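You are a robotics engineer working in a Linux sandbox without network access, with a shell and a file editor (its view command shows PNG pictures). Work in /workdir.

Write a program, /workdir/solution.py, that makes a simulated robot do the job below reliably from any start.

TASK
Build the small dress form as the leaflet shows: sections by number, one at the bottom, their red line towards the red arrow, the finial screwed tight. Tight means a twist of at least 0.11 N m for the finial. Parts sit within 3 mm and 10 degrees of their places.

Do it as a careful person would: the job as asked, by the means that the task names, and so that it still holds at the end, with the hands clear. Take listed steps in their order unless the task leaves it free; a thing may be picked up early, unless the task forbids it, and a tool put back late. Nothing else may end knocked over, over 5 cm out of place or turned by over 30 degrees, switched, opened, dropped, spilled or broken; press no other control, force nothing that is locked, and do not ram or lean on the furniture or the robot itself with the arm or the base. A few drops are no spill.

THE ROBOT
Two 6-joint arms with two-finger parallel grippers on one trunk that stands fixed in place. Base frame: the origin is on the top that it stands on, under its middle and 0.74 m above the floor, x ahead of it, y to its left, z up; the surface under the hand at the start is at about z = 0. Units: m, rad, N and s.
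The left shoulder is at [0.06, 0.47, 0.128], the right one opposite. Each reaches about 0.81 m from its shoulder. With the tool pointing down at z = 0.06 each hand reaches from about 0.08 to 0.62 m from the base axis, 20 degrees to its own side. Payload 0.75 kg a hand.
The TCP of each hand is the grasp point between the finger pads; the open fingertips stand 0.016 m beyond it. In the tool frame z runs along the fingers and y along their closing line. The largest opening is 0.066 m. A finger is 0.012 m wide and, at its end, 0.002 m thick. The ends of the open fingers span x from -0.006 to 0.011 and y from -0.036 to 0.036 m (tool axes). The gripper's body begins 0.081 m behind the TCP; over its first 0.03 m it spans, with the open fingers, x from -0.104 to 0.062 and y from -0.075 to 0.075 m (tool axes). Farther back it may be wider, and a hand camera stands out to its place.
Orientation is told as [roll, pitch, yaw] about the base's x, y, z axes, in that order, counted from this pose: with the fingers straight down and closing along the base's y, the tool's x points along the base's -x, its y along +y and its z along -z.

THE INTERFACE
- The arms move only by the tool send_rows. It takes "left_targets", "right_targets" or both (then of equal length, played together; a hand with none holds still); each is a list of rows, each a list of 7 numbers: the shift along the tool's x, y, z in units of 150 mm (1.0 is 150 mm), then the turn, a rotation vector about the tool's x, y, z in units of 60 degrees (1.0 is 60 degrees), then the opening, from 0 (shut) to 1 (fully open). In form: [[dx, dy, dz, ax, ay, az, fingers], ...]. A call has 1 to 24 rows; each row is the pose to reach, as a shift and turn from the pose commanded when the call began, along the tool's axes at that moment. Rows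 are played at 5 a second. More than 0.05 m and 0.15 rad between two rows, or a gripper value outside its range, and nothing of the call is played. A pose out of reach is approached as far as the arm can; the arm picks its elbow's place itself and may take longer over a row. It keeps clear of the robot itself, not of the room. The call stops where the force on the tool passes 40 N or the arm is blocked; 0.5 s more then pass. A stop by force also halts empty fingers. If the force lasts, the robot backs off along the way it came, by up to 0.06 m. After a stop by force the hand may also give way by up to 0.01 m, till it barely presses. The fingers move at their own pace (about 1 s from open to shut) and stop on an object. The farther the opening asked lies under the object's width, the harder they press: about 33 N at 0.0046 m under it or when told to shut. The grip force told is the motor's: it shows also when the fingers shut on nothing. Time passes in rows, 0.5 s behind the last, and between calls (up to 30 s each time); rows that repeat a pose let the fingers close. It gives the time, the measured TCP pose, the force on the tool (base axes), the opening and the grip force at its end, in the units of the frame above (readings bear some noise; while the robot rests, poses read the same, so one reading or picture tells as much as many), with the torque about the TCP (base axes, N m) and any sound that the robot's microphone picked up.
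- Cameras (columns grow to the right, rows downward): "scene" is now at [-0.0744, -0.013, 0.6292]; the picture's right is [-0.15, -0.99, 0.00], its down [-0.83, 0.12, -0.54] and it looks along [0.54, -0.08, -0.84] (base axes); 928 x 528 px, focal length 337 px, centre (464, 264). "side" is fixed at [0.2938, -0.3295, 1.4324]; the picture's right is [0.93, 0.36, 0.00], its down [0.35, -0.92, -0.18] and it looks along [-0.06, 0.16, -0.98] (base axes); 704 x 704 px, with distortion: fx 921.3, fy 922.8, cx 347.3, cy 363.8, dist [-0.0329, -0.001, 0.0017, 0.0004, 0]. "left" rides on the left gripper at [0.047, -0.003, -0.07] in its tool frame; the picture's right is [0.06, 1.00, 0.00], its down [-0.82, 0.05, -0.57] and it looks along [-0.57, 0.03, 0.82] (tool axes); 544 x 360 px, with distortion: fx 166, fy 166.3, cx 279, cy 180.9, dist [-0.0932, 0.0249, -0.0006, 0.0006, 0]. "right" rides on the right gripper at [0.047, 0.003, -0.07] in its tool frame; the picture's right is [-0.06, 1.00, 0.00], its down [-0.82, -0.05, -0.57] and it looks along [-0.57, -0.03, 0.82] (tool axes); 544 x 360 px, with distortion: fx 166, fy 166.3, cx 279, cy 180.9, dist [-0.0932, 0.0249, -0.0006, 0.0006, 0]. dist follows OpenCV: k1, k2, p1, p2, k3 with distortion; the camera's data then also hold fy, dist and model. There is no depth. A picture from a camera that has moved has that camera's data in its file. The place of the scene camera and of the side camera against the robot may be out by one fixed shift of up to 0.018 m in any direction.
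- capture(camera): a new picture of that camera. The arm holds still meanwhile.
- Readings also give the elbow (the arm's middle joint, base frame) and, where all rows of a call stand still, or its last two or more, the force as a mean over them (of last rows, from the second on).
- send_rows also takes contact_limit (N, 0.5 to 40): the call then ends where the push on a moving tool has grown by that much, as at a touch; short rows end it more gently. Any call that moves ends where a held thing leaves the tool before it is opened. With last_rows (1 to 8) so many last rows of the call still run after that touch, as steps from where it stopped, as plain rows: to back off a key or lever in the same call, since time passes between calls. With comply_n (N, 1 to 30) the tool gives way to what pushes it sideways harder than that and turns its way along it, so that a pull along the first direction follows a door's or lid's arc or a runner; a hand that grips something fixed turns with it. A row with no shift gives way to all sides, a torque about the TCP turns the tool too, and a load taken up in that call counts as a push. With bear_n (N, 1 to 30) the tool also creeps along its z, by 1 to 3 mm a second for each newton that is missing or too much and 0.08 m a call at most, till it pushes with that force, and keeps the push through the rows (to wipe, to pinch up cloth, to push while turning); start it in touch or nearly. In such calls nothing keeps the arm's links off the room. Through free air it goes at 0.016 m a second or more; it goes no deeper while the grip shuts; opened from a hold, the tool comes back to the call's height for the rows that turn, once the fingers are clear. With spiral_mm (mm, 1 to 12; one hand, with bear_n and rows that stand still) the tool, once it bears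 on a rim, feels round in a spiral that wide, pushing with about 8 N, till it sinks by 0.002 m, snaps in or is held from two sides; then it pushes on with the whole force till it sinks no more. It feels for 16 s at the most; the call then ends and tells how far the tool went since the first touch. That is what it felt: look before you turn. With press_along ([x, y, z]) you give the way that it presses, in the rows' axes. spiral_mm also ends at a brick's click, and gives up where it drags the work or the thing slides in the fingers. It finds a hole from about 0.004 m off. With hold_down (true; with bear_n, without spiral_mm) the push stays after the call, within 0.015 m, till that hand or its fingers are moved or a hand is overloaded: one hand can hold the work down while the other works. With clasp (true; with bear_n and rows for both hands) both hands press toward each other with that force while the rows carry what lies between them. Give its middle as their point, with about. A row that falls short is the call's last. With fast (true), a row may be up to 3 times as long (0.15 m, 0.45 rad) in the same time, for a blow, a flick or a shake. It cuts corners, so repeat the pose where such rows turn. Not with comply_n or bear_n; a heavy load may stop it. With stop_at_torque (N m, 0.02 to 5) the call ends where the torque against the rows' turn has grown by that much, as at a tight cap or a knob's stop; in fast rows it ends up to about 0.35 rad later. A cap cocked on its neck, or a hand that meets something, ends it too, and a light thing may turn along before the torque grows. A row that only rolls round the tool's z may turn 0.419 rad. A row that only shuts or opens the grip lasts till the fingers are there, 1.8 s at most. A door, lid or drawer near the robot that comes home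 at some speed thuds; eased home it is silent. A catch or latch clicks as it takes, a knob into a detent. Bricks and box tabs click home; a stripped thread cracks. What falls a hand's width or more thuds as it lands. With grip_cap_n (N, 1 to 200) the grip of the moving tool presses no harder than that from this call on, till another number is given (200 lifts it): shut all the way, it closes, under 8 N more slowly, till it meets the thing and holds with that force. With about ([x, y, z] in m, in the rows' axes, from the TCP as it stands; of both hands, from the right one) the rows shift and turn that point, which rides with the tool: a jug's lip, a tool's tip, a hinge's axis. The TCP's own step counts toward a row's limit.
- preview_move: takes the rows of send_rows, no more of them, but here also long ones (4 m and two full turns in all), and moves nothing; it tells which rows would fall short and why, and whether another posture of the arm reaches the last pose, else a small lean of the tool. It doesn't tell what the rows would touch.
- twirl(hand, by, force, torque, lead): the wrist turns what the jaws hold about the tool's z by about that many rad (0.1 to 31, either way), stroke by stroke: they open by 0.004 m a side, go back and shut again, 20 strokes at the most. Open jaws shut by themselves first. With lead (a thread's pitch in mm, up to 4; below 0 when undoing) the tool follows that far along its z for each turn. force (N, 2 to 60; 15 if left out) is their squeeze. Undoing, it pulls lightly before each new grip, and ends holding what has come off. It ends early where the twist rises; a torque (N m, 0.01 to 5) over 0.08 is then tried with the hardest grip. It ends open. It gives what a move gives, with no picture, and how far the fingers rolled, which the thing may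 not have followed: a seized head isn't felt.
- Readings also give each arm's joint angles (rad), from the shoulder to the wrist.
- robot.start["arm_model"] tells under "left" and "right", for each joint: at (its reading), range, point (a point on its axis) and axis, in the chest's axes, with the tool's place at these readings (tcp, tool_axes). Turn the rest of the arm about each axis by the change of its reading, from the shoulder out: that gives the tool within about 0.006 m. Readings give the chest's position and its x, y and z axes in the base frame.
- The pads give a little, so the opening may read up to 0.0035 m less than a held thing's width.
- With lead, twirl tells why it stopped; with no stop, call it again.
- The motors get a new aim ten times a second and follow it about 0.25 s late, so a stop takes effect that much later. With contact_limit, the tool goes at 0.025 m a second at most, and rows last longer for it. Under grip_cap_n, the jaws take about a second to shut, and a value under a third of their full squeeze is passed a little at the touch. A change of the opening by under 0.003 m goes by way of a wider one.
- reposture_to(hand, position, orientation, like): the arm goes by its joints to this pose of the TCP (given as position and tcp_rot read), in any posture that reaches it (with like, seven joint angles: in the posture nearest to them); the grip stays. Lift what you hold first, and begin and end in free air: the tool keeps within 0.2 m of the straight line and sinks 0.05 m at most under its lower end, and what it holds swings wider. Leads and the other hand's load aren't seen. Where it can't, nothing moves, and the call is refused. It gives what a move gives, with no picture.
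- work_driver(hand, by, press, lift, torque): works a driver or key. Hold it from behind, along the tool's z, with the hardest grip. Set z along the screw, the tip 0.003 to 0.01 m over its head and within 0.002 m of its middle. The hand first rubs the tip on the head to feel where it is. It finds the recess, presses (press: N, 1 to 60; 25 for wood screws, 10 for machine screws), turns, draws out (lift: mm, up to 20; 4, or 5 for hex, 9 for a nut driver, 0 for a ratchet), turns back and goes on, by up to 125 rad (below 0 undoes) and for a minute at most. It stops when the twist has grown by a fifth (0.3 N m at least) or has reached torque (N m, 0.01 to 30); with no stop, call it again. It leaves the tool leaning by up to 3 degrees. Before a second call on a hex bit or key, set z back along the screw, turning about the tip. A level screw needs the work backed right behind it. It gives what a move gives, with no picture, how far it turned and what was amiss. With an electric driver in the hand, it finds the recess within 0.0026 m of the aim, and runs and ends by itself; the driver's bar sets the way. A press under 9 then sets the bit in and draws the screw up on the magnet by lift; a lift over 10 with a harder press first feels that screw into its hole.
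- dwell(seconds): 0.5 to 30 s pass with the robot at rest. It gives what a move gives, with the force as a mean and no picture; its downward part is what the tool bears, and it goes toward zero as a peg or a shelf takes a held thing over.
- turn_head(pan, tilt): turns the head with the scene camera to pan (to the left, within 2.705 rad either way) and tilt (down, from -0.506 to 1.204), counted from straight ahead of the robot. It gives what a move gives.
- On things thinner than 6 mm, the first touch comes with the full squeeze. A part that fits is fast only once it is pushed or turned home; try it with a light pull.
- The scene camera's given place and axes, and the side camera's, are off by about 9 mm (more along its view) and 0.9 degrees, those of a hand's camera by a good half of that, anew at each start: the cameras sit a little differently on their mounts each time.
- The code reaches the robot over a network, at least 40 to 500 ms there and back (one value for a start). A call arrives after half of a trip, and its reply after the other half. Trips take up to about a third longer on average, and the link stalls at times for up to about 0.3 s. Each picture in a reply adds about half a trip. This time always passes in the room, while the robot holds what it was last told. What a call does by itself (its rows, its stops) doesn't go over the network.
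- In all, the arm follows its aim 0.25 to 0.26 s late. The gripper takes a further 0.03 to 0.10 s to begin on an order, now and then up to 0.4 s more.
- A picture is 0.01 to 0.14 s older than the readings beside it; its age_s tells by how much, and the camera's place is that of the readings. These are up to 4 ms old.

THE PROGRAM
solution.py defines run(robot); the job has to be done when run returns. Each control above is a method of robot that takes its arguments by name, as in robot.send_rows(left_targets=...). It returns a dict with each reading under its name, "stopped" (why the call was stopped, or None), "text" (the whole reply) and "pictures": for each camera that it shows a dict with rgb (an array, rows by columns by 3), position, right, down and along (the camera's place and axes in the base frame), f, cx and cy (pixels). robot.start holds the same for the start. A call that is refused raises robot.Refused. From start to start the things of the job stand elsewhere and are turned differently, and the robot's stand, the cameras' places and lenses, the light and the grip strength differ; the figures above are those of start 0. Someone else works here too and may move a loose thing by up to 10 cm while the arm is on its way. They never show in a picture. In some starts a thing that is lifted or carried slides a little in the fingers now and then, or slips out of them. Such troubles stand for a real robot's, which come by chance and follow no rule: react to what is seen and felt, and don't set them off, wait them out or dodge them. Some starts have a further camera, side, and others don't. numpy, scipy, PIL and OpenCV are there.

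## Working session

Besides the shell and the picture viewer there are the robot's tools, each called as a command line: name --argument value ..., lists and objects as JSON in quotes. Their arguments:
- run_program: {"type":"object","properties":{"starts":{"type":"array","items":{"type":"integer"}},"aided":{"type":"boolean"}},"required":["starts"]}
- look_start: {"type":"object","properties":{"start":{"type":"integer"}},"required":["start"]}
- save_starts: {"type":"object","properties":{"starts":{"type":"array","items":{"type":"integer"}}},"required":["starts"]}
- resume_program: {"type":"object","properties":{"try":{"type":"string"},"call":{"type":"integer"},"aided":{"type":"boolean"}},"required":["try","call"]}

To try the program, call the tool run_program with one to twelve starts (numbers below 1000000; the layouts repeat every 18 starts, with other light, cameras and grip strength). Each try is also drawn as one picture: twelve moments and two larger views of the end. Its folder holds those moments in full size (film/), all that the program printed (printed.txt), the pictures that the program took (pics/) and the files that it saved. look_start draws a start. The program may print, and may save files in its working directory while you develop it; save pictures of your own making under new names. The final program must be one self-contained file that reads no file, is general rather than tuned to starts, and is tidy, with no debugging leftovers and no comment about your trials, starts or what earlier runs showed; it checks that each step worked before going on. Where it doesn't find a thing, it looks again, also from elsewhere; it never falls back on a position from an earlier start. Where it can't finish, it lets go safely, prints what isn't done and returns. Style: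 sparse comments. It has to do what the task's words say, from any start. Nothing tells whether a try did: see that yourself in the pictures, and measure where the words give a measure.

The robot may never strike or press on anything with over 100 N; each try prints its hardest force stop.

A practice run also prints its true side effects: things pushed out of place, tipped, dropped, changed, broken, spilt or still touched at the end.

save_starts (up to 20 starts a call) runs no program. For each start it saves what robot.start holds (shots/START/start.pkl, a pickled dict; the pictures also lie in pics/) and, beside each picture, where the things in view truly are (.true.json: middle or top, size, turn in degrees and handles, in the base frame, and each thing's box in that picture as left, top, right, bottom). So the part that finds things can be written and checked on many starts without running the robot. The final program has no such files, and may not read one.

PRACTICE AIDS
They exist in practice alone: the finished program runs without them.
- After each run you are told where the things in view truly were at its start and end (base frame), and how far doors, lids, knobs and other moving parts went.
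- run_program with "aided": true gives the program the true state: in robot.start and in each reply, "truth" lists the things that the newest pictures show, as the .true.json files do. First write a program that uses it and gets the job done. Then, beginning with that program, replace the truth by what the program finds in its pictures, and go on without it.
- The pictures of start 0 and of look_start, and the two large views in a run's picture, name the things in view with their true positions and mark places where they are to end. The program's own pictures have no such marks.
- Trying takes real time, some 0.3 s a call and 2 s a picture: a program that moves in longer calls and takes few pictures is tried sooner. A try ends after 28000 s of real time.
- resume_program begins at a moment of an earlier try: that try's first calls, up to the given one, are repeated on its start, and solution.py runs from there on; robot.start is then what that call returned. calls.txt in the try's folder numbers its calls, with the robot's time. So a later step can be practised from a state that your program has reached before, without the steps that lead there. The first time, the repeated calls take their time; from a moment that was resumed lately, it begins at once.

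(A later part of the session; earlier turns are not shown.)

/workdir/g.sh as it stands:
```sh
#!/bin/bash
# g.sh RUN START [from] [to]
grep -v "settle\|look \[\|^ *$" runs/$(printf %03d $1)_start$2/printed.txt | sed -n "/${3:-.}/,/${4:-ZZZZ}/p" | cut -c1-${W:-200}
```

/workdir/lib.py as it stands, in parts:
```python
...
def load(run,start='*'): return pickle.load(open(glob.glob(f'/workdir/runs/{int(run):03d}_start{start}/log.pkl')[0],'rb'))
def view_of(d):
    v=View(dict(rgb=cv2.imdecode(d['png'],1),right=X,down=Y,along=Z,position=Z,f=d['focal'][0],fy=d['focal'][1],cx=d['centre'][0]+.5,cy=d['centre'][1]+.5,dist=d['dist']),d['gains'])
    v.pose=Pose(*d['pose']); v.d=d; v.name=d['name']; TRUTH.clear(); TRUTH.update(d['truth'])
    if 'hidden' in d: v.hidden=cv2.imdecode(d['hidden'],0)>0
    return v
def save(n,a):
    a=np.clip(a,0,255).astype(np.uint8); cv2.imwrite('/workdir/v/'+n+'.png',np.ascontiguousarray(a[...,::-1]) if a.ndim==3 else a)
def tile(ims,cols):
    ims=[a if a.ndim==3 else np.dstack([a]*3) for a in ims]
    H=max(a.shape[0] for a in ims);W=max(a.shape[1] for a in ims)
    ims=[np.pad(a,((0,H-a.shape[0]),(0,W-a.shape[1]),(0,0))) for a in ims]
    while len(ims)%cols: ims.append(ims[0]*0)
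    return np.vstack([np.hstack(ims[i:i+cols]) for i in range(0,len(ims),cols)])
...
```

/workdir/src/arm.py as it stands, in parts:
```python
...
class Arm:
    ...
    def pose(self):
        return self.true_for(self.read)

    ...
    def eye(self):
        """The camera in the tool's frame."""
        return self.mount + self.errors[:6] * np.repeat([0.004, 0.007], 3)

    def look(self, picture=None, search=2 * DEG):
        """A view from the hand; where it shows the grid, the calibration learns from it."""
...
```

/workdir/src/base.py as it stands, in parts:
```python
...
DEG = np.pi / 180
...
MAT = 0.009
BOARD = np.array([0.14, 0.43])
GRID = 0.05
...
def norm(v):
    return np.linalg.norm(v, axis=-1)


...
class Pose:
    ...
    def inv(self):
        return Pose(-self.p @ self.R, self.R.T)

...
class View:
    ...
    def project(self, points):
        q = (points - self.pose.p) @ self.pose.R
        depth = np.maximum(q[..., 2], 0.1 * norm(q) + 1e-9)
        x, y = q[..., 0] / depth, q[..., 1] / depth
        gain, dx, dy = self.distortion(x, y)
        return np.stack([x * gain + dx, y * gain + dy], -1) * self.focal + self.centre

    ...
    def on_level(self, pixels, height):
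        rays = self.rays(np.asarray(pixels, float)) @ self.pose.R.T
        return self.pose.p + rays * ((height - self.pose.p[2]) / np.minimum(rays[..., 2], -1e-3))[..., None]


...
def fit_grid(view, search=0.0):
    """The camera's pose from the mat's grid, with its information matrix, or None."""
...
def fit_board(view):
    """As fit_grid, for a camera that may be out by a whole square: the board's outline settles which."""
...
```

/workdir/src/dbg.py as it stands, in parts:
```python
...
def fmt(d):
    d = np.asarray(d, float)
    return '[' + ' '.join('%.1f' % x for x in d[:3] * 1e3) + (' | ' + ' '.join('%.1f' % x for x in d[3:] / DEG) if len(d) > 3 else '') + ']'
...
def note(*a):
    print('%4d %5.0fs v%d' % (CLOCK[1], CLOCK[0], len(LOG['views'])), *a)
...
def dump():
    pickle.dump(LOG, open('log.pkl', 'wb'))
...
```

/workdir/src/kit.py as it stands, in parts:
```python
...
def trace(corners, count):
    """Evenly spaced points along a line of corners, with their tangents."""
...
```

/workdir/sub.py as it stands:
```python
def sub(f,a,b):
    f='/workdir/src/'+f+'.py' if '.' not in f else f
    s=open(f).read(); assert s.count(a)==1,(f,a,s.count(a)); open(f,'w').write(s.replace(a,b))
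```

```bash
cd /workdir && sed -n 250,470p src/job.py; cat src/x0.py src/x5.py build.py
```

```text
            if depth() > 0.004:
                arm.line(raised(mouth, -SOCKET - 0.005) @ end().inv, speed=0.02, free=False)
                state(arm, 'push', fmt(arm.pose @ end() - self.socket))  #D
                if depth() > SOCKET - 0.007:
                    return
        raise Trouble('the pole does not go into the foot')

    def find_tip(self, views):
        """The pole's upper end; the pole has some play in the foot."""
        foot, top = raised(self.socket, -SOCKET), self.built[-1]
        low = 0.04 if top is self.pole else self.seat(top).p[2] + top.height / 2 + 0.002 - foot.p[2]
        if low > POLE - 0.02:
            return np.r_[top.pose.p[:2], foot.p[2] + POLE]
        quality, pose = fit_edges([(view, pole_edges(low, POLE - 0.002)) for view in views], foot, [0, 0, 0, 0.02, 0.02, 0])
        T = truth('pole')  #D
        if T: note('tip %.2f' % quality, fmt(pose(Z * POLE) - self.socket.p), 'err', fmt(pose(Z * POLE) - (2 * T.p - [-0.05, 0, 0.02])))  #D
        return pose(Z * POLE)

    def thread(self, arm, part, depth):
        """Sets a part over the pole's tip and lowers it by some depth."""
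        over = raised(self.socket, POLE - SOCKET + part.height / 2)
        at = lambda rise: raised(over, rise) @ arm.in_hand.inv
        self.go(arm, at(0.012 + part.width / 2))
        for x, y in FEELS:
            view = self.check_hold(arm)
            over.p[:2] = self.find_tip(self.pole.views + [view])[:2] + np.array([x, y]) * 0.002
            self.pole.views = []
            arm.line(at(0.014), at(0.006), speed=0.05)
            arm.settle(raised(over, 0.005), 0.0008 if part is self.finial else 0.0013, arm.in_hand)
            arm.line(at(-0.012), speed=0.02, free=False)
            note('probe', fmt(arm.held - over), arm.force, fe(part, arm.held))  #D
            if depth > 0.01 and (arm.held - over)[2] < -0.005:
                arm.line(at(-depth - 0.006), speed=0.03, free=False)
                note('probe', fmt(arm.held - over), arm.force, fe(part, arm.held))  #D
            if (arm.held - over)[2] < -depth:
                return
            arm.line(at(0.012 + part.width / 2), speed=0.05)
        raise Trouble(f'the {part.name} does not go onto the pole')

    def stack(self, arm, part):
        self.thread(arm, part, 0.022 if part.height > 0.02 else 0.005)
        seat = self.seat(part)
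        for rise in sorted({max((arm.held - seat)[2] - 0.025, 0.007), 0.007}, reverse=True):
            arm.line(raised(seat, rise) @ arm.in_hand.inv, speed=0.06, free=False)
            note('low', fmt(arm.held - raised(seat, rise)), arm.force, fe(part, arm.held))  #D
            if (arm.held - seat)[2] > rise + 0.012:
                raise Trouble(f'the {part.name} sticks on the pole')
        arm.settle(raised(seat, 0.005), 0.001, arm.in_hand)
        arm.line(raised(seat, -0.003) @ arm.in_hand.inv, speed=0.02, free=False)
        note('seated', fmt(arm.held - seat), arm.force, fe(part, arm.held))  #D

    def back_off(self, arm):
        arm.line(arm.pose + (0.015 * Z - 0.075 * unit(arm.pose.R[:, 2] * [1, 1, 0])), rest=0)

    def fit(self, part):
        if not part.pose and self.seated(part):
            return
        arm = self.fetch(part)
        if not part.digit:
            self.face(arm, part)
        if part is self.pole:
            self.plant(arm)
        elif part is self.finial:
            self.thread(arm, part, 0.003)
            self.slack_thread = THREAD
        else:
            self.stack(arm, part)
        self.let_go(arm, raised(self.seat(part), THREAD * (part is self.finial)))
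        self.back_off(arm)
        if not self.seated(part):
            raise Trouble(f'the {part.name} is not in its place')

    def stance(self):
        """The arm that can swing farthest round the finial, its middle heading, and the swing to each side."""
        ball, posts = self.finial.pose(self.finial.hold), self.posts([self.pole, self.finial])
        for swing, arm in itertools.product(np.array([50, 40, 30, 20]) * DEG, self.arms[::-1]):
            middle = np.arctan2(*(ball - arm.shoulder)[1::-1])
            hands = [tool(ball, middle + angle, 54 * DEG) @ PAD.inv for angle in np.linspace(-swing, swing, 9)]
            if passable(arm, hands, posts) > 0:
                return arm, middle, swing
        raise Lost('no hand can turn the finial')

    def screw(self, offset, turning):
        """Turns the finial till the wrist has twice felt it tight; then two squeezes centre it.

        The grip is light enough to slip before the foot turns, and the last strokes are short so that it slips little.
        """
        arm, middle, reach = self.stance()
        ball = self.seat(self.finial)(self.finial.hold) + offset + 0.001 * Z
        at = lambda angle: tool(ball + Z * self.slack_thread, middle + angle, 54 * DEG) @ PAD.inv
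        drift, felt = np.zeros(3), 0

        def swing(end, drift=0 * Z, **options):
            start = wrap(arm.pose.yaw + np.pi - middle)
            poses = [at(angle) + drift * (start - angle) / (2 * reach)
                     for angle in np.linspace(start, end, int(abs(end - start) / 0.125) + 2)[1:]]
            arm.follow([arm.joints(arm.reading_for(pose)) for pose in poses], **options)

        def regrip(angle, within):
            arm.grip(0.042)
            swing(angle, rest=1)
            arm.settle(at(angle), within)
            arm.grip(0, grip_cap_n=24)
            if abs(arm.gap - self.finial.width) > 0.005:
                raise Trouble('the fingers have missed the finial')

        self.park(but=arm)
        self.go(arm, raised(at(0), 0.035))
        arm.look()
        arm.line(at(0), speed=0.05)
        for _ in range(turning * (int(self.slack_thread / PITCH * np.pi / reach) + 10)):
            loose = self.slack_thread > PITCH * (reach / np.pi + 0.05)
            span = 2 * reach if loose else 36 * DEG
            regrip(span - reach, 0.0015)
            self.slack_thread = max(self.slack_thread - PITCH * span / (2 * np.pi), 0)
            try:
                swing(-reach, drift, rest=0, free=False, stop_at_torque=TIGHT + 0.01)
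                if len(self.idle_twists) > 5 and arm.torque[2] - np.median(self.idle_twists) > TIGHT:
                    felt += 1
                elif loose:
                    drift, felt = np.clip(drift + 0.5 * (at(-reach).p - arm.pose.p), -0.005, 0.005), 0
                    self.idle_twists.append(arm.torque[2])
            except Stopped:
                if 'torque' not in str(arm.reply['stopped']):
                    raise
                felt += 1
            note('stroke', _, felt, '%.0f' % (wrap(arm.pose.yaw + np.pi - middle) / DEG), fmt((arm.pose @ PAD).p - ball - Z * self.slack_thread), '%.2f' % (arm.torque[2] - np.median(self.idle_twists or 0)), *[ft(n)[6:-8] for n in ('finial', 'pole', 'foot')])  #D
            if felt == 2:
                break
        for angle in 0.8 * reach, -0.8 * reach:
            regrip(angle, 0.0008)
            note('squeeze', fmt((arm.pose @ PAD).p - ball), ft('finial'), ft('pole'))  #D
        arm.grip(OPEN)
        self.back_off(arm)
        return felt == 2 or not turning

    def tighten(self):
        offset, tight = np.zeros(3), False
        for _ in range(5):
            tight = self.screw(offset, not tight)
            if not self.seated(self.finial):
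                raise Trouble('the finial has come off')
            miss = self.finial.pose.p - self.seat(self.finial).p
            if miss[2] > 0.0027:
                tight, self.slack_thread = False, miss[2] - 0.002
            if tight and norm(miss[:2]) < 0.0018:
                return
            offset -= 0.6 * miss * [1, 1, 0]
        raise Lost('the finial is not tight and upright')

    def free_hand(self, arm):
        """Lays what a hand holds on the board; a part that is well down the pole is left to slide home."""
        at_pole = norm((arm.pose.p - self.socket.p)[:2]) < 0.03
        top = self.socket.p[2] + (POLE - SOCKET) * bool(self.built)
        depth = at_pole * (top - arm.held(-Z * arm.load.height / 2)[2]) if arm.load else 0
        if arm.holding and depth < 0.02:
            arm.line(raised(arm.pose, max(depth + 0.03, 0.01)), speed=0.06)
            with contextlib.suppress(Trouble):
                self.measure_hold(arm)
            spot = self.resting_spot(arm, arm.load, arm.in_hand.inv)
            if not spot:
                raise Lost(f'there is no room to lay the {arm.load.name} down')
            return self.set_down(arm, spot)
        if arm.load or arm.opening < 1:
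            arm.grip(OPEN)
        if at_pole or arm.load is self.pole:
            self.back_off(arm)
        if arm.pose.p[2] < 0.1:
            arm.line(raised(arm.pose, 0.05))
        arm.load = None

    def recover(self):
        """Frees the hands and looks how much of the form stands."""
        for arm in self.arms if self.socket else []:
            self.free_hand(arm)
        self.park()
        while self.built and not self.seated(self.built[-1]):
            print(f'The {self.parts[len(self.built)].name} is no longer seen in its place.')

    def advance(self):
        """Takes the next step; tells whether it was the last."""
        if len(self.built) < len(self.parts):
            checkpoint(self, self.parts[len(self.built)].name)  #D
            self.fit(self.parts[len(self.built)])
            return False
        checkpoint(self, 'tighten')  #D
        self.tighten()
        return True

    def persist(self, step):
        """Tries a step till it works, tidying up after each failure."""
        for attempt in range(6):
            try:
                if attempt:
                    self.recover()
                return step()
            except Lost:
                raise
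            except Trouble as trouble:
                print(f'Trying again: {trouble}.')
                note('TROUBLE', ft(TN[self.parts[min(len(self.built), 10)].name]))  #D
        raise Lost('it went wrong too often')


def run(robot):
    robot = Spy(robot)  #D
    job = Job(robot)
    if CP: job = restore(robot, CP); job.begin = lambda: 0  #D
    try:
        job.persist(job.begin)
        if not any(job.persist(job.advance) for _ in range(2 * len(job.parts))):
            raise Lost('the parts do not stay in their places')
        print('The dress form is built and its finial is tight.')
    except (Trouble, robot.Refused) as trouble:
        for _ in range(3):
            with contextlib.suppress(Trouble, robot.Refused):
                job.recover()
                break
        missing = [f'fitting the {part.name}' for part in job.parts if part not in job.built]
        print(f'Stopped because {trouble}. Not done: {", ".join(missing + ["tightening the finial"])}.')
    note('END', *[p.name[:2] + fe(p, job.seat(p), -1) for p in job.parts], ft('foot'))  #D
plain_run = run
def run(robot):
    import traceback
    try: plain_run(robot)
    except Exception: traceback.print_exc(file=__import__('sys').stdout)
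    finally: dump(); print(' ' * 2500 + '.')
_fit = Job.fit
def fit(self, part):
    if self.parts.index(part) > UPTO: raise SystemError('enough')
    _fit(self, part)
Job.fit = fit
UPTO = 2
import sys,re,os,glob,pickle,base64
# build.py [final] files...   env CP=run,start,call embeds a checkpoint
args=sys.argv[1:]; final=args[0]=='final'
if final: args=args[1:]
txt='\n\n'.join(open(f'src/{a}.py').read().strip('\n')+'\n' for a in args)
if final: txt=''.join(l for l in txt.splitlines(True) if not l.rstrip().endswith('#D'))
elif os.environ.get('CP'):
    r,s,c=os.environ['CP'].split(',')
    cp=pickle.load(open(glob.glob(f'runs/{int(r):03d}_start{s}*/log.pkl')[0],'rb'))['cp'][int(c)]
    txt+='\nimport base64\nCP = pickle.loads(base64.b64decode(%r))\n'%base64.b64encode(pickle.dumps(cp))
else: txt+='\nCP = None\n'
open(os.environ.get('OUT','solution.py'),'w').write(txt)
compile(txt,'s','exec')
```

```bash
cd /workdir && W=170 ./g.sh 30 114 "CHECKPOINT spacer" | head -70; grep "right look" runs/030_start114/printed.txt | cut -c1-140 | head -30
```

```text
  54   127s v21 CHECKPOINT spacer
  55   127s v21 plan spacer [166.2 -252.6 14.9] yaw 2.3 tilt 90.0 right lean 90 pick [0.0 -120.0 24.0] yaw -0.0 tilt 90.0
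  57   133s v22 inspect spacer 0.38 0.02 <0.3 0.4 -0.0 t90/90> own <-5.3 -0.5 -0.1 t90/90>
  59   137s v23 survey spacer 0.73 <0.9 0.4 -0.1 t90/90>
  59   137s v23 strays 4 [-130.0 376.6] []
  60   137s v23 plan spacer [166.9 -252.6 14.9] yaw 30.5 tilt 90.0 right lean 90 pick [0.0 -120.0 24.0] yaw -0.0 tilt 90.0
  62   144s v24 inspect spacer 0.38 0.02 <0.0 0.3 -0.0 t90/90> own <-4.4 -0.7 -0.1 t90/90>
  64   147s v25 strays 4 [-130.0 376.6] ['spacer']
  66   150s v26 survey spacer 0.34 <-488.6 871.5 -0.1 t90/90>
  66   150s v26 strays 4 [-130.0 376.6] ['spacer']
  68   153s v27 survey neck piece 0.38 <-0.4 0.0 0.1 t0/0>
  70   159s v28 survey spacer 0.33 <1.5 11.0 0.3 t90/90>
  72   162s v29 survey spacer 0.63 <0.4 6.2 0.5 t90/90>
  74   167s v29 plan spacer [166.4 -246.8 15.5] yaw 20.0 tilt 90.0 right lean 90 pick [0.0 -120.0 24.0] yaw -0.0 tilt 90.0
  76   171s v30 inspect spacer 0.34 0.02 <0.5 4.1 0.0 t90/90> own <-0.3 4.3 0.1 t90/90>
  79   176s v31 strays 4 [-130.0 376.6] ['spacer']
  81   179s v32 survey spacer 0.34 <-488.9 871.2 -0.1 t90/90>
  81   179s v32 strays 4 [-130.0 376.6] ['spacer']
  83   182s v33 survey neck piece 0.34 <-6.3 -4.4 4.6 t90/0>
  85   188s v34 survey spacer 0.33 <-203.6 709.9 0.0 t90/90>
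  87   191s v35 survey spacer 0.61 <-1.1 5.5 0.4 t90/90>
  89   196s v35 plan spacer [164.9 -247.5 15.4] yaw 177.7 tilt 90.0 right lean 90 pick [0.0 -120.0 24.0] yaw -0.0 tilt 90.0
  91   200s v36 inspect spacer 0.29 0.02 <0.4 4.3 -0.1 t90/90> own <-4.8 4.3 -0.2 t90/90>
  94   206s v37 strays 4 [-130.0 376.6] ['spacer']
  96   208s v38 survey spacer 0.38 <74.8 958.8 0.3 t90/90>
  96   208s v38 strays 4 [-130.0 376.6] ['spacer']
  98   212s v39 survey neck piece 0.38 <-0.9 -0.2 0.1 t0/0>
 100   218s v40 survey spacer 0.35 <-199.2 710.5 0.1 t90/90>
 106   228s v43 survey spacer 0.31 <108.3 -209.6 -0.1 t90/90>
 110   234s v45 survey spacer 0.43 <-94.9 722.9 -0.0 t90/90>
 110   234s v45 survey section 4 0.33 <-0.8 -1.6 0.0 y-11 t0/0>
 113   242s v46 survey spacer 0.55 <-0.1 -50.5 -0.1 t90/90>
 114   242s v46 plan spacer [165.9 -303.5 14.9] yaw 175.0 tilt 90.0 right lean 56 pick [-90.0 -90.0 29.0] yaw 49.9 tilt 0.0
 116   250s v47 inspect spacer 0.56 0.60 <-0.1 -49.6 -0.2 t90/90> own <-0.2 -49.6 0.1 t90/90>
 119   255s v47 gripped 28.6 [1.3 0.5 -1.3] <-0.1 -49.2 -0.2 t90/90>
 124   267s v48 set down [2.1 0.7 10.6 | 1.2 -1.0 -0.2] <0.1 -48.3 0.6 t2/0>
Trying again: the spacer does not come down on the board.
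 124   267s v48 TROUBLE (true [-88.0 -41.0 39.0] yaw 161 tilt 0)
 127   269s v50 in hand 0.27 [0.8 0.4 0.6 | 1.2 0.6 0.0] err <0.7 -49.4 0.0 t2/1> gap 28.6
 128   269s v51 strays 1 [-90.0 -90.0] []
 131   285s v51 set down [-0.7 0.1 -0.2 | 0.0 0.2 0.1] <-0.7 -48.9 -0.2 t0/2>
 138   300s v53 PLACED pole 0.54 [0.9 0.0 -0.0 | -0.0 0.4 0.0] true <0.2 -0.0 -0.5 t0/0> pole (true [-50.0 0.0 143.0] yaw -90 tilt 0)
 138   300s v53 survey spacer 0.71 <0.8 0.1 -0.0 t0/0>
 138   300s v53 strays 4 [-130.0 376.6] []
 138   300s v53 CHECKPOINT spacer
 139   300s v53 plan spacer [0.8 -70.9 29.0] yaw -1.7 tilt 0.2 right lean 56 pick None
 141   306s v54 inspect spacer 0.41 0.10 <0.1 0.1 0.4 t0/0> own <-1.5 -2.0 0.5 t0/0>
 143   311s v55 survey spacer 0.70 <0.8 0.2 -0.0 t0/0>
 143   311s v55 strays 4 [-130.0 376.6] []
 144   311s v55 plan spacer [0.8 -70.8 29.0] yaw -0.0 tilt 0.1 right lean 56 pick None
 146   318s v56 inspect spacer 0.40 0.10 <0.4 0.2 0.3 t0/0> own <-0.5 -1.3 0.5 t0/0>
 148   322s v57 strays 7 [-130.0 376.6] ['spacer']
 150   325s v58 survey spacer 0.35 <-322.5 689.4 -14.0 t90/0>
 150   325s v58 strays 8 [-130.0 376.6] ['spacer']
 152   329s v59 survey neck piece 0.35 <-0.6 0.2 0.1 t0/0>
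 152   329s v59 strays 4 [0.0 -72.4] ['spacer']
 154   334s v60 survey spacer 0.51 <-5.4 -62.0 -5.1 t90/0>
 154   334s v60 strays 4 [0.0 -72.4] []
 156   338s v60 plan spacer [-5.4 -133.0 23.9] yaw -97.2 tilt 90.1 right lean 45 pick [-90.0 -90.0 29.0] yaw -130.1 tilt 0.0
 159   346s v61 inspect spacer 0.39 0.16 <-5.0 -59.6 -4.9 t90/0> own <-4.3 -59.6 -5.0 t90/0>
 163   354s v62 strays 7 [-130.0 376.6] ['spacer']
 165   357s v63 survey spacer 0.34 <-322.7 689.3 -14.0 t90/0>
 165   357s v63 strays 8 [-130.0 376.6] ['spacer']
 167   361s v64 survey neck piece 0.38 <-0.5 0.2 0.1 t0/0>
 167   361s v64 strays 5 [0.0 -72.4] ['spacer']
 169   366s v65 survey spacer 0.50 <-6.4 -64.0 -5.1 t90/0>
 169   366s v65 strays 5 [0.0 -72.4] ['spacer']
 171   370s v66 survey spacer 0.49 <-5.7 -35.4 -5.2 t90/0>
 171   370s v66 strays 5 [0.0 -72.4] ['spacer']
 173   373s v67 survey spacer 0.64 <54.8 -364.7 -6.2 t71/0>
   2     1s v2 right look [3.5 -39.1 -1.1 | -1.4 -1.2 -3.7] rest [-0.1 -0.1 0.0 | -0.0 -0.0 -0.0]
   7    27s v4 right look [7.7 -2.8 2.1 | 0.4 0.0 0.2] rest [0.0 0.1 -0.0 | 0.0 0.1 0.1]
  10    35s v5 right look [5.6 -2.6 0.2 | -0.2 0.0 0.0] rest [0.2 -0.0 0.1 | -0.0 -0.0 -0.0]
  12    40s v6 right look [-0.1 0.2 -0.2 | 0.0 0.0 -0.1] rest [-0.0 0.1 -0.1 | 0.0 0.0 -0.1]
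  14    45s v7 right look [-0.2 -0.8 -0.4 | -0.1 -0.1 -0.0] rest [-0.1 -0.1 -0.2 | -0.0 -0.1 0.1]
  16    48s v8 right look [-0.7 1.3 0.1 | -0.2 -0.0 -0.0] rest [-0.3 0.7 -0.1 | -0.1 -0.0 -0.0]
  18    50s v9 right look [-0.6 0.4 -0.4 | -0.0 0.1 0.1] rest [-0.2 0.2 -0.2 | 0.0 0.0 0.1]
  57   133s v21 right look [-1.0 -0.0 0.8 | -0.1 -0.2 0.0] rest [-0.5 -0.1 0.5 | -0.0 -0.1 0.0]
  62   144s v23 right look [-0.8 0.1 0.5 | -0.1 -0.2 -0.1] rest [-0.4 0.0 0.4 | -0.1 -0.1 -0.0]
  76   171s v29 right look [-0.9 -0.1 0.5 | 0.0 -0.2 0.0] rest [-0.4 -0.1 0.4 | 0.0 -0.0 0.0]
  91   200s v35 right look [-0.7 0.1 0.1 | -0.1 -0.3 -0.0] rest [-0.3 0.1 0.0 | -0.0 -0.1 -0.0]
 113   242s v45 right look [0.3 1.3 0.4 | -0.1 -0.1 -0.0] rest [0.1 0.7 0.1 | -0.0 -0.1 -0.0]
 116   250s v46 right look [-1.1 -0.1 0.8 | -0.0 -0.4 -0.0] rest [-0.6 -0.1 0.4 | -0.0 -0.2 -0.0]
 126   269s v48 right look [0.4 -1.0 -1.0 | -0.2 -0.1 0.1] rest [0.4 -0.4 -0.6 | -0.1 -0.1 0.0]
 141   306s v53 right look [-0.1 -0.3 0.4 | -0.2 -0.1 0.1] rest [0.0 -0.3 0.4 | -0.1 -0.1 0.1]
 146   318s v55 right look [0.1 0.0 0.2 | -0.1 -0.0 0.1] rest [0.1 0.0 0.2 | -0.1 -0.0 0.0]
 159   346s v60 right look [0.6 -0.8 -0.4 | 0.0 0.1 -0.1] rest [0.5 -0.6 -0.2 | 0.0 0.0 -0.1]
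 177   382s v67 right look [1.1 -0.5 1.1 | 0.0 -0.1 0.0] rest [0.2 -0.2 0.6 | 0.0 0.0 0.0]
 191   412s v72 right look [0.3 -0.4 -0.4 | 0.0 -0.0 -0.1] rest [0.2 -0.3 -0.3 | 0.0 0.0 -0.1]
 209   447s v79 right look [0.2 -0.1 0.6 | 0.0 0.0 -0.0] rest [0.1 -0.1 0.5 | 0.0 0.0 -0.0]
 231   486s v89 right look [0.5 0.9 0.3 | -0.0 -0.0 0.0] rest [0.3 0.6 0.1 | 0.0 -0.1 0.0]
 258   540s v100 right look [0.4 0.7 0.0 | -0.0 0.0 0.1] rest [0.1 0.5 0.0 | 0.0 -0.0 0.0]
 294   611s v115 right look [0.7 0.6 -0.7 | 0.0 0.1 0.0] rest [0.3 0.5 -0.4 | 0.0 -0.0 0.0]
 296   615s v116 right look [-0.2 -1.1 -0.1 | 0.2 0.0 -0.1] rest [-0.3 -0.8 -0.0 | 0.1 0.0 -0.1]
 298   619s v117 right look [-0.7 -0.3 -0.9 | -0.0 -0.0 -0.0] rest [-0.6 -0.2 -0.8 | -0.0 -0.0 -0.0]
 300   624s v118 right look [-0.7 -0.4 -1.0 | -0.1 -0.1 0.0] rest [-0.4 -0.3 -0.7 | -0.1 -0.1 -0.0]
 302   628s v119 right look [-0.7 -0.3 -0.1 | -0.0 -0.1 0.0] rest [-0.5 -0.2 -0.0 | -0.0 -0.0 0.0]
 324   675s v129 right look [0.4 -0.2 -0.2 | 0.0 -0.0 -0.1] rest [0.4 -0.2 -0.2 | 0.0 -0.0 -0.1]
 339   706s v134 right look [0.2 -0.1 -0.2 | 0.0 0.0 -0.0] rest [0.2 -0.1 -0.1 | 0.0 -0.0 -0.0]
 357   742s v141 right look [-0.2 -0.1 0.5 | 0.0 0.0 -0.1] rest [-0.2 -0.1 0.5 | 0.0 0.0 -0.1]
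```

```bash
cd /workdir && cat > t12.py <<'E'
from lib import *
L=load(30,114); V=L['views']
ims=[]
for k in (1,2,4,21):
    v=view_of(V[k]); print(k,v.name,fmt(v.pose.p),v.gains)
    im=np.clip(v.rgb,0,255).copy()
    pts,_=trace([[x*BOARD[0],y*BOARD[1],MAT] for x,y in ((1,1),(-1,1),(-1,-1),(1,-1),(1,1))],300)
    for q in v.project(pts):
        if np.abs(q).max()<3000: cv2.circle(im,(int(q[0]),int(q[1])),1,(255,0,255),-1)
    ims+= [im, v.green*255.]
save('a',tile(ims,2))
E
python3 t12.py
```

```text
1 left [-46.4 172.1 389.3] [0.95 0.98 1.02]
2 right [19.5 -136.9 288.8] [1.16 1.17 1.22]
4 right [-37.8 -279.8 199.2] [1.13 1.14 1.18]
21 right [118.5 -248.3 140.1] [1.33 1.33 1.38]
```

View /workdir/v/a.png

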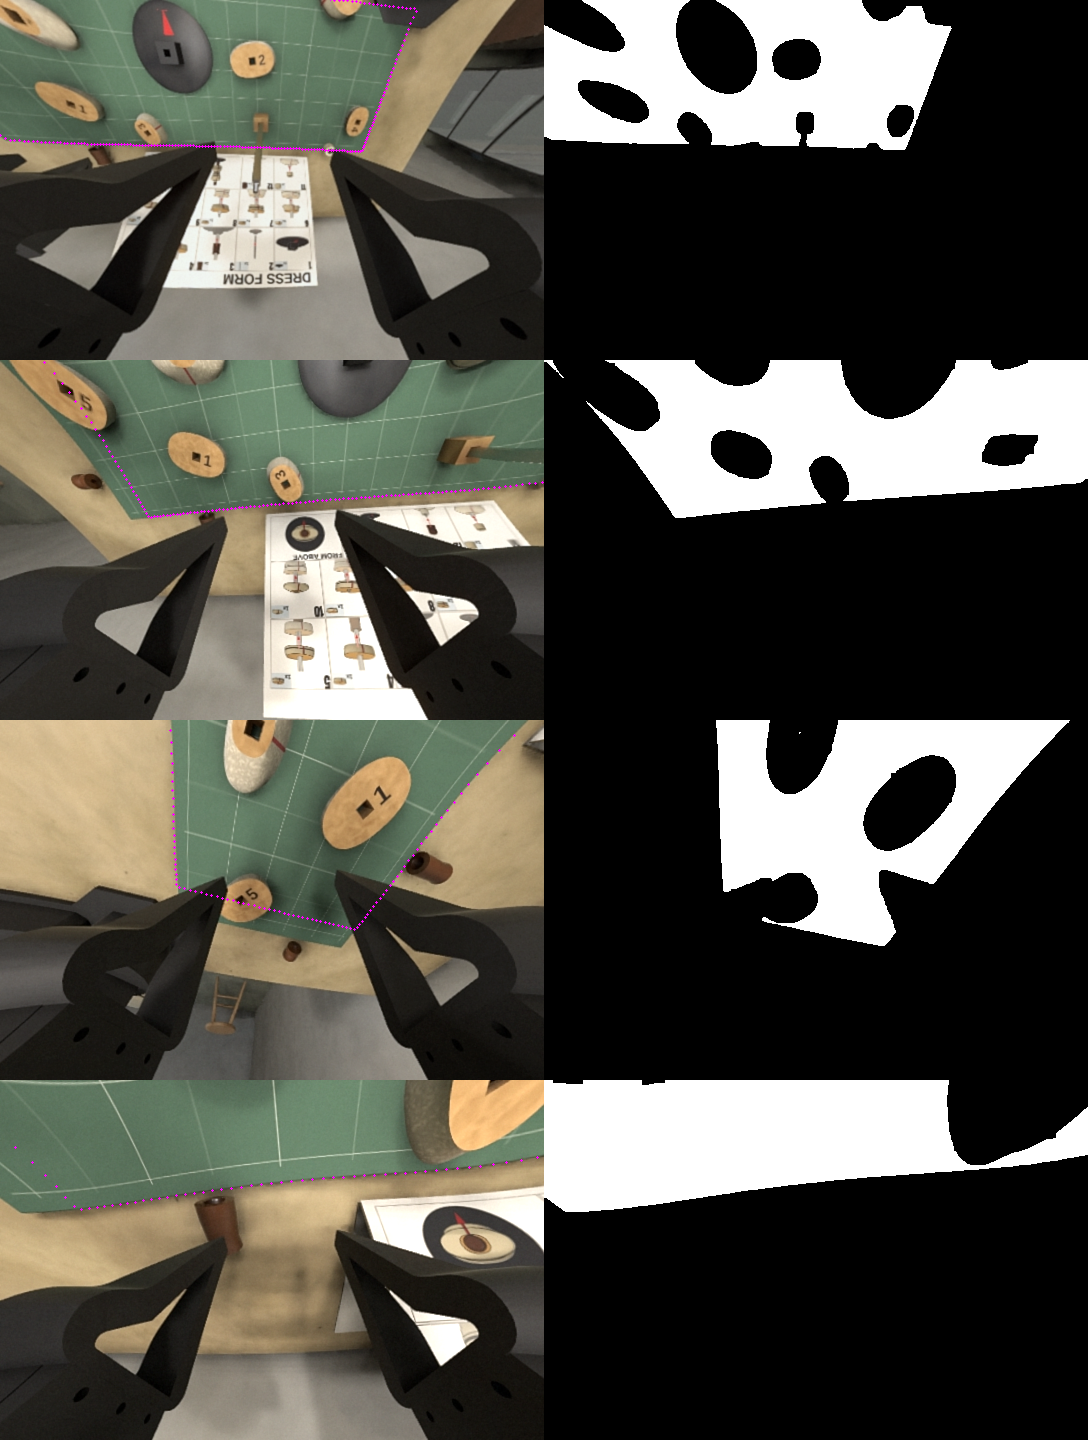

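```bash
cd /workdir && ls shots | wc -l; ls runs | cut -c1-3 | uniq -c | tail -12; cat > t13.py <<'E'
from lib import *
def table(view):
    lit = view.rgb[::3, ::3].max(2) > 60
    places = view.on_level(np.argwhere(lit)[:, ::-1] * 3, MAT)[:, :2]
    green = view.green[::3, ::3][lit] > 0
    out=[]
    for i in (0,-1,1):
        for j in (0,-1,1):
            inside=(np.abs(places+np.array([i,j])*GRID)<BOARD).all(1)
            out.append((np.sum(green&~inside),np.sum(inside&~green)))
    return np.array(out)
res=[]
for run in (30,22,21):
    for d in sorted(glob.glob(f'runs/{run:03d}_start*')):
        s=d.split('start')[1]
        try: V=load(run,s)['views']
        except Exception as e: continue
        for k in range(16):
            if not V[k]['fit'] and V[k]['name']!='scene': continue
            v=view_of(V[k]); 
            if V[k]['fit']: v.pose=Pose(*V[k]['fit'][:2])
            res.append((run,s,k,v.name,table(v)))
pickle.dump(res,open('sq.pkl','wb'))
E
OMP_NUM_THREADS=1 python3 t13.py; cat > t14.py <<'E'
import pickle,numpy as np
res=pickle.load(open('sq.pkl','rb'))
for w in (1,3,6,12):
    print('w',w)
    for k in range(16):
        m=[( (t@[w,1]-(t@[w,1])[0])[1:].min()/w,s) for r,s,kk,n,t in res if kk==k]
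        m.sort(); print('  ',k,[(int(a),s) for a,s in m[:5]], 'median',int(np.median([a for a,s in m])))
E
python3 t14.py
```

```text
98
      1 016
      1 017
      3 018
      6 019
      1 020
     12 021
     12 022
      4 023
     12 024
      1 025
      4 029
     12 030
w 1
   0 [(268, '112'), (370, '32'), (391, '11'), (434, '15'), (435, '15')] median 571
   1 [(48, '4'), (144, '112'), (147, '114'), (155, '11'), (219, '6')] median 286
   2 [(11, '6'), (11, '6'), (36, '114'), (131, '14'), (133, '108')] median 303
   3 [(268, '112'), (369, '32'), (427, '11'), (427, '15'), (432, '15')] median 585
   4 [(-102, '114'), (104, '34'), (151, '6'), (163, '6'), (173, '14')] median 275
   5 [(-37, '114'), (-27, '112'), (-25, '13'), (-25, '156'), (-22, '135')] median -10
   6 [(-473, '114'), (11, '4'), (16, '152'), (112, '112'), (124, '0')] median 249
   7 [(-66, '139'), (-21, '112'), (-17, '4'), (-17, '9'), (-16, '15')] median -14
   8 [(-31, '114'), (-21, '139'), (-19, '104'), (-19, '11'), (-18, '31')] median -10
   9 [(-61, '114'), (-15, '112'), (-14, '11'), (-10, '156'), (-5, '4')] median 19
   10 [(-12, '112'), (66, '4'), (171, '114'), (186, '6'), (193, '6')] median 322
   11 [(-110, '4'), (-105, '112'), (-29, '152'), (-29, '25'), (-27, '108')] median -9
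   12 [(-463, '112'), (-422, '4'), (-4, '3'), (27, '32'), (28, '156')] median 213
   13 [(-72, '152'), (-61, '26'), (-17, '10'), (-17, '6'), (-17, '9')] median -11
   14 [(-33, '152'), (-26, '108'), (-24, '0'), (-22, '26'), (-20, '123')] median -9
   15 [(-14, '123'), (-13, '105'), (-7, '15'), (-4, '6'), (-3, '15')] median 13
w 3
   0 [(185, '112'), (252, '32'), (277, '11'), (288, '26'), (290, '9')] median 379
   1 [(107, '10'), (107, '10'), (120, '105'), (122, '3'), (124, '6')] median 169
   2 [(-162, '114'), (81, '4'), (95, '152'), (114, '0'), (131, '6')] median 206
   3 [(185, '112'), (251, '32'), (286, '15'), (288, '15'), (289, '11')] median 389
   4 [(-182, '114'), (96, '10'), (97, '10'), (98, '19'), (101, '25')] median 117
   5 [(-12, '114'), (-9, '112'), (-8, '156'), (-5, '13'), (-4, '135')] median 4
   6 [(-597, '114'), (120, '32'), (123, '5'), (124, '5'), (126, '9')] median 143
   7 [(-7, '112'), (-5, '4'), (-5, '9'), (-5, '15'), (-5, '156')] median -4
   8 [(-10, '114'), (-3, '139'), (-3, '11'), (0, '31'), (0, '104')] median 4
   9 [(-20, '114'), (13, '112'), (13, '11'), (15, '19'), (16, '35')] median 17
   10 [(97, '26'), (99, '31'), (103, '41'), (104, '5'), (104, '5')] median 115
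   11 [(-9, '25'), (-8, '32'), (-7, '26'), (-6, '108'), (-5, '3')] median 4
   12 [(-31, '112'), (-4, '4'), (108, '114'), (108, '32'), (111, '19')] median 138
   13 [(-5, '10'), (-5, '152'), (-5, '6'), (-5, '9'), (-5, '15')] median -2
   14 [(-11, '152'), (-6, '108'), (-6, '26'), (-6, '0'), (-3, '123')] median 3
   15 [(11, '123'), (12, '105'), (15, '10'), (15, '10'), (15, '32')] median 17
w 6
   0 [(164, '112'), (222, '32'), (240, '26'), (246, '14'), (248, '11')] median 330
   1 [(53, '10'), (53, '10'), (60, '105'), (62, '6'), (62, '6')] median 89
   2 [(-212, '114'), (43, '4'), (47, '152'), (61, '0'), (65, '6')] median 134
   3 [(164, '112'), (221, '32'), (251, '15'), (252, '15'), (255, '11')] median 340
   4 [(-202, '114'), (48, '10'), (48, '10'), (49, '19'), (50, '25')] median 58
   5 [(-6, '114'), (-4, '112'), (-4, '156'), (0, '13'), (0, '135')] median 8
   6 [(-628, '114'), (60, '32'), (61, '5'), (62, '5'), (63, '9')] median 71
   7 [(-3, '112'), (-2, '4'), (-2, '9'), (-2, '15'), (-2, '156')] median -2
   8 [(-5, '114'), (0, '139'), (1, '11'), (3, '25'), (3, '10')] median 4
   9 [(-10, '114'), (7, '19'), (8, '35'), (8, '10'), (8, '104')] median 8
   10 [(48, '26'), (49, '31'), (51, '41'), (52, '5'), (52, '5')] median 57
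   11 [(-4, '25'), (-4, '32'), (-3, '26'), (-1, '3'), (-1, '108')] median 7
   12 [(54, '114'), (54, '32'), (55, '19'), (57, '14'), (59, '6')] median 71
   13 [(-2, '10'), (-2, '152'), (-2, '6'), (-2, '9'), (-2, '15')] median 0
   14 [(-5, '152'), (-2, '26'), (-1, '108'), (-1, '0'), (0, '123')] median 4
   15 [(7, '10'), (7, '10'), (7, '32'), (8, '14'), (8, '104')] median 8
w 12
   0 [(154, '112'), (207, '32'), (216, '26'), (222, '14'), (234, '11')] median 306
   1 [(26, '10'), (26, '10'), (30, '105'), (31, '6'), (31, '6')] median 45
   2 [(-237, '114'), (23, '152'), (24, '4'), (32, '6'), (32, '6')] median 94
   3 [(154, '112'), (206, '32'), (233, '15'), (234, '15'), (236, '152')] median 315
   4 [(-212, '114'), (24, '10'), (24, '10'), (24, '19'), (25, '25')] median 29
   5 [(-3, '114'), (-2, '112'), (-2, '156'), (1, '13'), (2, '4')] median 9
   6 [(-643, '114'), (30, '32'), (30, '5'), (31, '5'), (31, '9')] median 35
   7 [(-1, '112'), (-1, '4'), (-1, '9'), (-1, '15'), (-1, '156')] median -1
   8 [(-2, '114'), (1, '25'), (1, '26'), (1, '19'), (1, '35')] median 2
   9 [(-5, '114'), (3, '19'), (4, '35'), (4, '10'), (4, '104')] median 4
   10 [(24, '26'), (24, '31'), (25, '41'), (26, '5'), (26, '5')] median 28
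   11 [(-2, '32'), (-1, '26'), (-1, '25'), (0, '104'), (0, '3')] median 9
   12 [(27, '114'), (27, '32'), (27, '19'), (28, '14'), (29, '6')] median 35
   13 [(-1, '10'), (-1, '152'), (-1, '6'), (-1, '9'), (-1, '15')] median 0
   14 [(-2, '152'), (0, '26'), (0, '108'), (0, '0'), (1, '10')] median 2
   15 [(3, '10'), (3, '10'), (3, '32'), (4, '14'), (4, '104')] median 4
```

```bash
cd /workdir && python3 - <<'E'
from sub import sub
sub('base',"""        return np.sum(inside != green) + 4 * (norm(fit[0].p + shift - guess.p) / 0.02) ** 2
""","""        return 5 * np.sum(green & ~inside) + np.sum(inside & ~green) + (norm(fit[0].p + shift - guess.p) / 0.005) ** 2
""")
sub('arm',"def look(self, picture=None, search=2 * DEG):","def look(self, picture=None, unsure=False):")
sub('arm',"""        fit = fit_grid(view, search) if self.moments.any() else fit_board(view)
        view.fitted = fit is not None and (search > 2 * DEG or norm(fit[0].p - view.pose.p) < 0.015)
        if view.fitted:
            blur = np.linalg.inv(fit[1] + np.eye(6))
""","""        unsure = unsure or not self.moments.any()
        fit = fit_board(view) if unsure else fit_grid(view, 2 * DEG)
        view.fitted = fit is not None and (unsure or norm(fit[0].p - view.pose.p) < 0.015)
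        if view.fitted:
            if norm(fit[0].p - view.pose.p) > 0.7 * GRID:
                note('RESET', self.name, self.moments.any())  #D
                self.evidence, self.moments = np.eye(len(self.errors)), 0 * self.errors
            doubt = np.linalg.inv(fit[1] + np.eye(6))
""")
sub('arm',"np.linalg.inv(blur + play)","np.linalg.inv(doubt + play)")
sub('arm',"np.linalg.solve(blur + play,","np.linalg.solve(doubt + play,")
sub('bench',"arm.look(self.robot.start['pictures'][arm.name], search=6 * DEG)","arm.look(self.robot.start['pictures'][arm.name])")
sub('bench',"arm.look(search=6 * DEG)","arm.look(unsure=True)")
E
for s in 112 135 41; do echo == $s; grep " stroke \|squeeze\|PLACED finial" runs/030_start$s/printed.txt | tail -n +17 | cut -c1-200; done; tail -5 runs/030_start112/calls.txt | cut -c1-200; ls runs/030_start112
```

```text
== 112
 378   867s v75 stroke 15 0 -50 [0.1 -0.8 1.3] -0.06 [-51.0 -1.0 274.0] yaw -46 [-51.0 0.0 142.0] yaw -94 [-50.0 0.0 26.0] yaw -90
 382   880s v75 stroke 16 0 -51 [-0.5 -0.5 -0.5] -0.03 [-52.0 -1.0 273.0] yaw -145 [-51.0 0.0 143.0] yaw -93 [-50.0 0.0 26.0] yaw -90
 386   894s v75 stroke 17 0 -50 [1.1 -0.3 0.5] 0.04 [-51.0 0.0 273.0] yaw 115 [-50.0 0.0 143.0] yaw -94 [-50.0 0.0 26.0] yaw -90
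 390   907s v75 stroke 18 0 -51 [-0.3 0.4 0.7] 0.00 [-52.0 0.0 273.0] yaw 15 [-51.0 0.0 143.0] yaw -93 [-50.0 0.0 26.0] yaw -90
 394   921s v75 stroke 19 0 -50 [0.4 1.1 -0.9] 0.01 [-51.0 1.0 272.0] yaw -84 [-50.0 0.0 143.0] yaw -94 [-50.0 0.0 26.0] yaw -90
 398   935s v75 stroke 20 0 -51 [-0.8 -0.4 0.7] -0.02 [-52.0 0.0 272.0] yaw 175 [-51.0 0.0 143.0] yaw -93 [-50.0 0.0 26.0] yaw -90
 403   946s v75 stroke 21 0 -50 [0.7 -0.0 1.0] -0.02 [-51.0 0.0 272.0] yaw 140 [-51.0 0.0 143.0] yaw -94 [-50.0 0.0 26.0] yaw -90
 407   956s v75 stroke 22 1 -49 [-0.6 -0.5 -1.7] 0.19 [-50.0 0.0 273.0] yaw 109 [-50.0 0.0 144.0] yaw -95 [-50.0 0.0 26.0] yaw -90
 413   969s v75 stroke 23 1 -49 [-0.9 0.4 -1.2] 0.02 [-51.0 1.0 272.0] yaw 104 [-51.0 0.0 143.0] yaw -94 [-50.0 0.0 26.0] yaw -90
 417   978s v75 stroke 24 1 -50 [-0.4 0.3 -1.0] 0.08 [-50.0 1.0 272.0] yaw 104 [-50.0 0.0 143.0] yaw -94 [-50.0 0.0 26.0] yaw -90
 421   986s v75 stroke 25 2 -50 [-1.4 -0.9 -0.1] 0.13 [-51.0 0.0 272.0] yaw 104 [-50.0 0.0 143.0] yaw -95 [-50.0 0.0 26.0] yaw -90
 426   999s v75 squeeze [-1.3 0.1 -1.3] (true [-52.0 0.0 272.0] yaw 105 tilt 0) (true [-51.0 0.0 143.0] yaw -93 tilt 0)
 431  1010s v75 squeeze [0.1 0.9 -0.7] (true [-51.0 1.0 272.0] yaw 105 tilt 0) (true [-51.0 0.0 143.0] yaw -93 tilt 0)
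 437  1022s v77 PLACED finial 0.66 [-0.1 -0.9 -2.9 | 0.0 0.0 0.0] true <0.6 -0.3 -2.0 t0/0> pole (true [-50.0 0.0 143.0] yaw -93 tilt 0)
== 135
 419   960s v78 stroke 15 0 -50 [-0.5 -0.3 0.9] 0.01 [-50.0 -1.0 274.0] yaw 5 [-50.0 0.0 143.0] yaw -94 [-50.0 0.0 26.0] yaw -90
 423   973s v78 stroke 16 0 -50 [-0.4 -0.7 -0.1] -0.02 [-50.0 -1.0 274.0] yaw -96 [-50.0 0.0 143.0] yaw -94 [-50.0 0.0 26.0] yaw -90
 427   986s v78 stroke 17 0 -50 [-0.5 0.5 -0.4] -0.02 [-50.0 0.0 273.0] yaw 166 [-50.0 0.0 143.0] yaw -94 [-50.0 0.0 26.0] yaw -90
 431  1000s v78 stroke 18 0 -50 [0.6 -0.6 0.5] 0.00 [-51.0 -1.0 273.0] yaw 66 [-50.0 -1.0 143.0] yaw -94 [-50.0 0.0 26.0] yaw -90
 435  1014s v78 stroke 19 0 -49 [-0.2 0.9 -0.6] -0.10 [-49.0 1.0 273.0] yaw -33 [-50.0 0.0 143.0] yaw -94 [-50.0 0.0 26.0] yaw -90
 440  1027s v78 stroke 20 0 -50 [-0.0 0.3 -0.3] -0.12 [-50.0 0.0 274.0] yaw -131 [-50.0 0.0 144.0] yaw -94 [-50.0 0.0 26.0] yaw -90
 445  1038s v78 stroke 21 0 -50 [0.2 -0.3 1.8] 0.01 [-49.0 -1.0 272.0] yaw -166 [-50.0 0.0 143.0] yaw -94 [-50.0 0.0 26.0] yaw -90
 449  1047s v78 stroke 22 0 -49 [-0.7 -0.4 -0.6] 0.08 [-50.0 -1.0 274.0] yaw 159 [-50.0 0.0 145.0] yaw -95 [-50.0 0.0 26.0] yaw -90
 453  1056s v78 stroke 23 0 -49 [0.3 -0.5 -0.1] 0.10 [-51.0 -1.0 272.0] yaw 147 [-51.0 -1.0 143.0] yaw -95 [-50.0 0.0 26.0] yaw -90
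 460  1072s v78 stroke 24 0 -49 [-0.1 -0.4 -1.1] 0.08 [-51.0 -1.0 272.0] yaw 146 [-51.0 -1.0 143.0] yaw -95 [-50.0 0.0 26.0] yaw -90
 467  1088s v78 stroke 25 1 -49 [0.8 0.7 -0.6] 0.19 [-51.0 0.0 272.0] yaw 146 [-50.0 0.0 143.0] yaw -95 [-50.0 0.0 26.0] yaw -90
 472  1099s v78 stroke 26 1 -50 [-0.5 0.3 1.2] 0.11 [-50.0 0.0 272.0] yaw 146 [-50.0 0.0 143.0] yaw -95 [-50.0 0.0 26.0] yaw -90
 476  1107s v78 stroke 27 2 -50 [0.2 -0.4 -1.4] 0.12 [-51.0 -1.0 272.0] yaw 146 [-50.0 -1.0 143.0] yaw -95 [-50.0 0.0 26.0] yaw -90
 483  1124s v78 squeeze [0.7 0.7 -0.4] (true [-49.0 0.0 272.0] yaw 148 tilt 0) (true [-50.0 0.0 143.0] yaw -93 tilt 0)
 487  1134s v78 squeeze [0.8 0.4 -1.1] (true [-50.0 0.0 272.0] yaw 148 tilt 0) (true [-50.0 0.0 143.0] yaw -93 tilt 0)
 493  1146s v80 PLACED finial 0.73 [-0.5 -0.2 -2.0 | 0.0 0.0 0.0] true <0.0 -0.0 -2.0 t0/0> pole (true [-50.0 0.0 143.0] yaw -93 tilt 0)
== 41
 425   889s v80 stroke 15 0 -49 [1.8 0.5 2.2] 0.07 [-51.0 0.0 274.0] yaw -180 [-50.0 0.0 142.0] yaw -94 [-50.0 0.0 26.0] yaw -90
 429   902s v80 stroke 16 0 -51 [-1.3 -0.6 2.0] 0.06 [-53.0 -1.0 273.0] yaw 81 [-52.0 0.0 143.0] yaw -93 [-50.0 0.0 26.0] yaw -90
 433   915s v80 stroke 17 0 -50 [-0.3 1.2 0.7] 0.01 [-51.0 1.0 273.0] yaw -19 [-50.0 1.0 143.0] yaw -93 [-50.0 0.0 26.0] yaw -90
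 441   934s v80 stroke 18 0 -51 [-2.4 -1.2 0.3] 0.03 [-54.0 -2.0 273.0] yaw -119 [-52.0 -1.0 143.0] yaw -92 [-50.0 0.0 26.0] yaw -90
 445   947s v80 stroke 19 0 -51 [1.1 1.0 3.9] -0.05 [-51.0 1.0 272.0] yaw 142 [-51.0 0.0 142.0] yaw -94 [-50.0 0.0 26.0] yaw -90
 449   960s v80 stroke 20 0 -51 [0.6 0.6 1.1] 0.01 [-50.0 1.0 272.0] yaw 42 [-50.0 0.0 142.0] yaw -94 [-50.0 0.0 26.0] yaw -90
 454   970s v80 stroke 21 0 -50 [-0.6 -0.8 2.0] -0.04 [-51.0 -1.0 272.0] yaw 7 [-51.0 0.0 143.0] yaw -94 [-50.0 0.0 26.0] yaw -90
 459   979s v80 stroke 22 1 -50 [-0.2 0.3 0.6] 0.18 [-51.0 0.0 272.0] yaw -29 [-51.0 0.0 143.0] yaw -95 [-50.0 0.0 26.0] yaw -90
 463   986s v80 stroke 23 2 -35 [-0.1 1.1 0.5] -0.34 [-51.0 1.0 272.0] yaw -34 [-51.0 1.0 143.0] yaw -94 [-50.0 0.0 26.0] yaw -90
 468   996s v80 squeeze [0.2 0.7 -0.5] (true [-51.0 0.0 272.0] yaw -32 tilt 0) (true [-50.0 0.0 143.0] yaw -93 tilt 0)
 472  1004s v80 squeeze [-0.6 -0.0 -1.5] (true [-51.0 0.0 272.0] yaw -32 tilt 0) (true [-50.0 0.0 143.0] yaw -93 tilt 0)
 478  1016s v82 PLACED finial 0.63 [-0.1 -0.7 -2.7 | 0.0 0.0 0.0] true <-1.0 -0.3 -2.0 t0/0> pole (true [-50.0 0.0 143.0] yaw -93 tilt 0)
433 1013.8 s send_rows
434 1018.2 s send_rows
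435 1018.5 s capture
436 1022.2 s send_rows
437 1022.5 s capture
calls.txt
film
film.png
log.pkl
pics
printed.txt
solution.py
```

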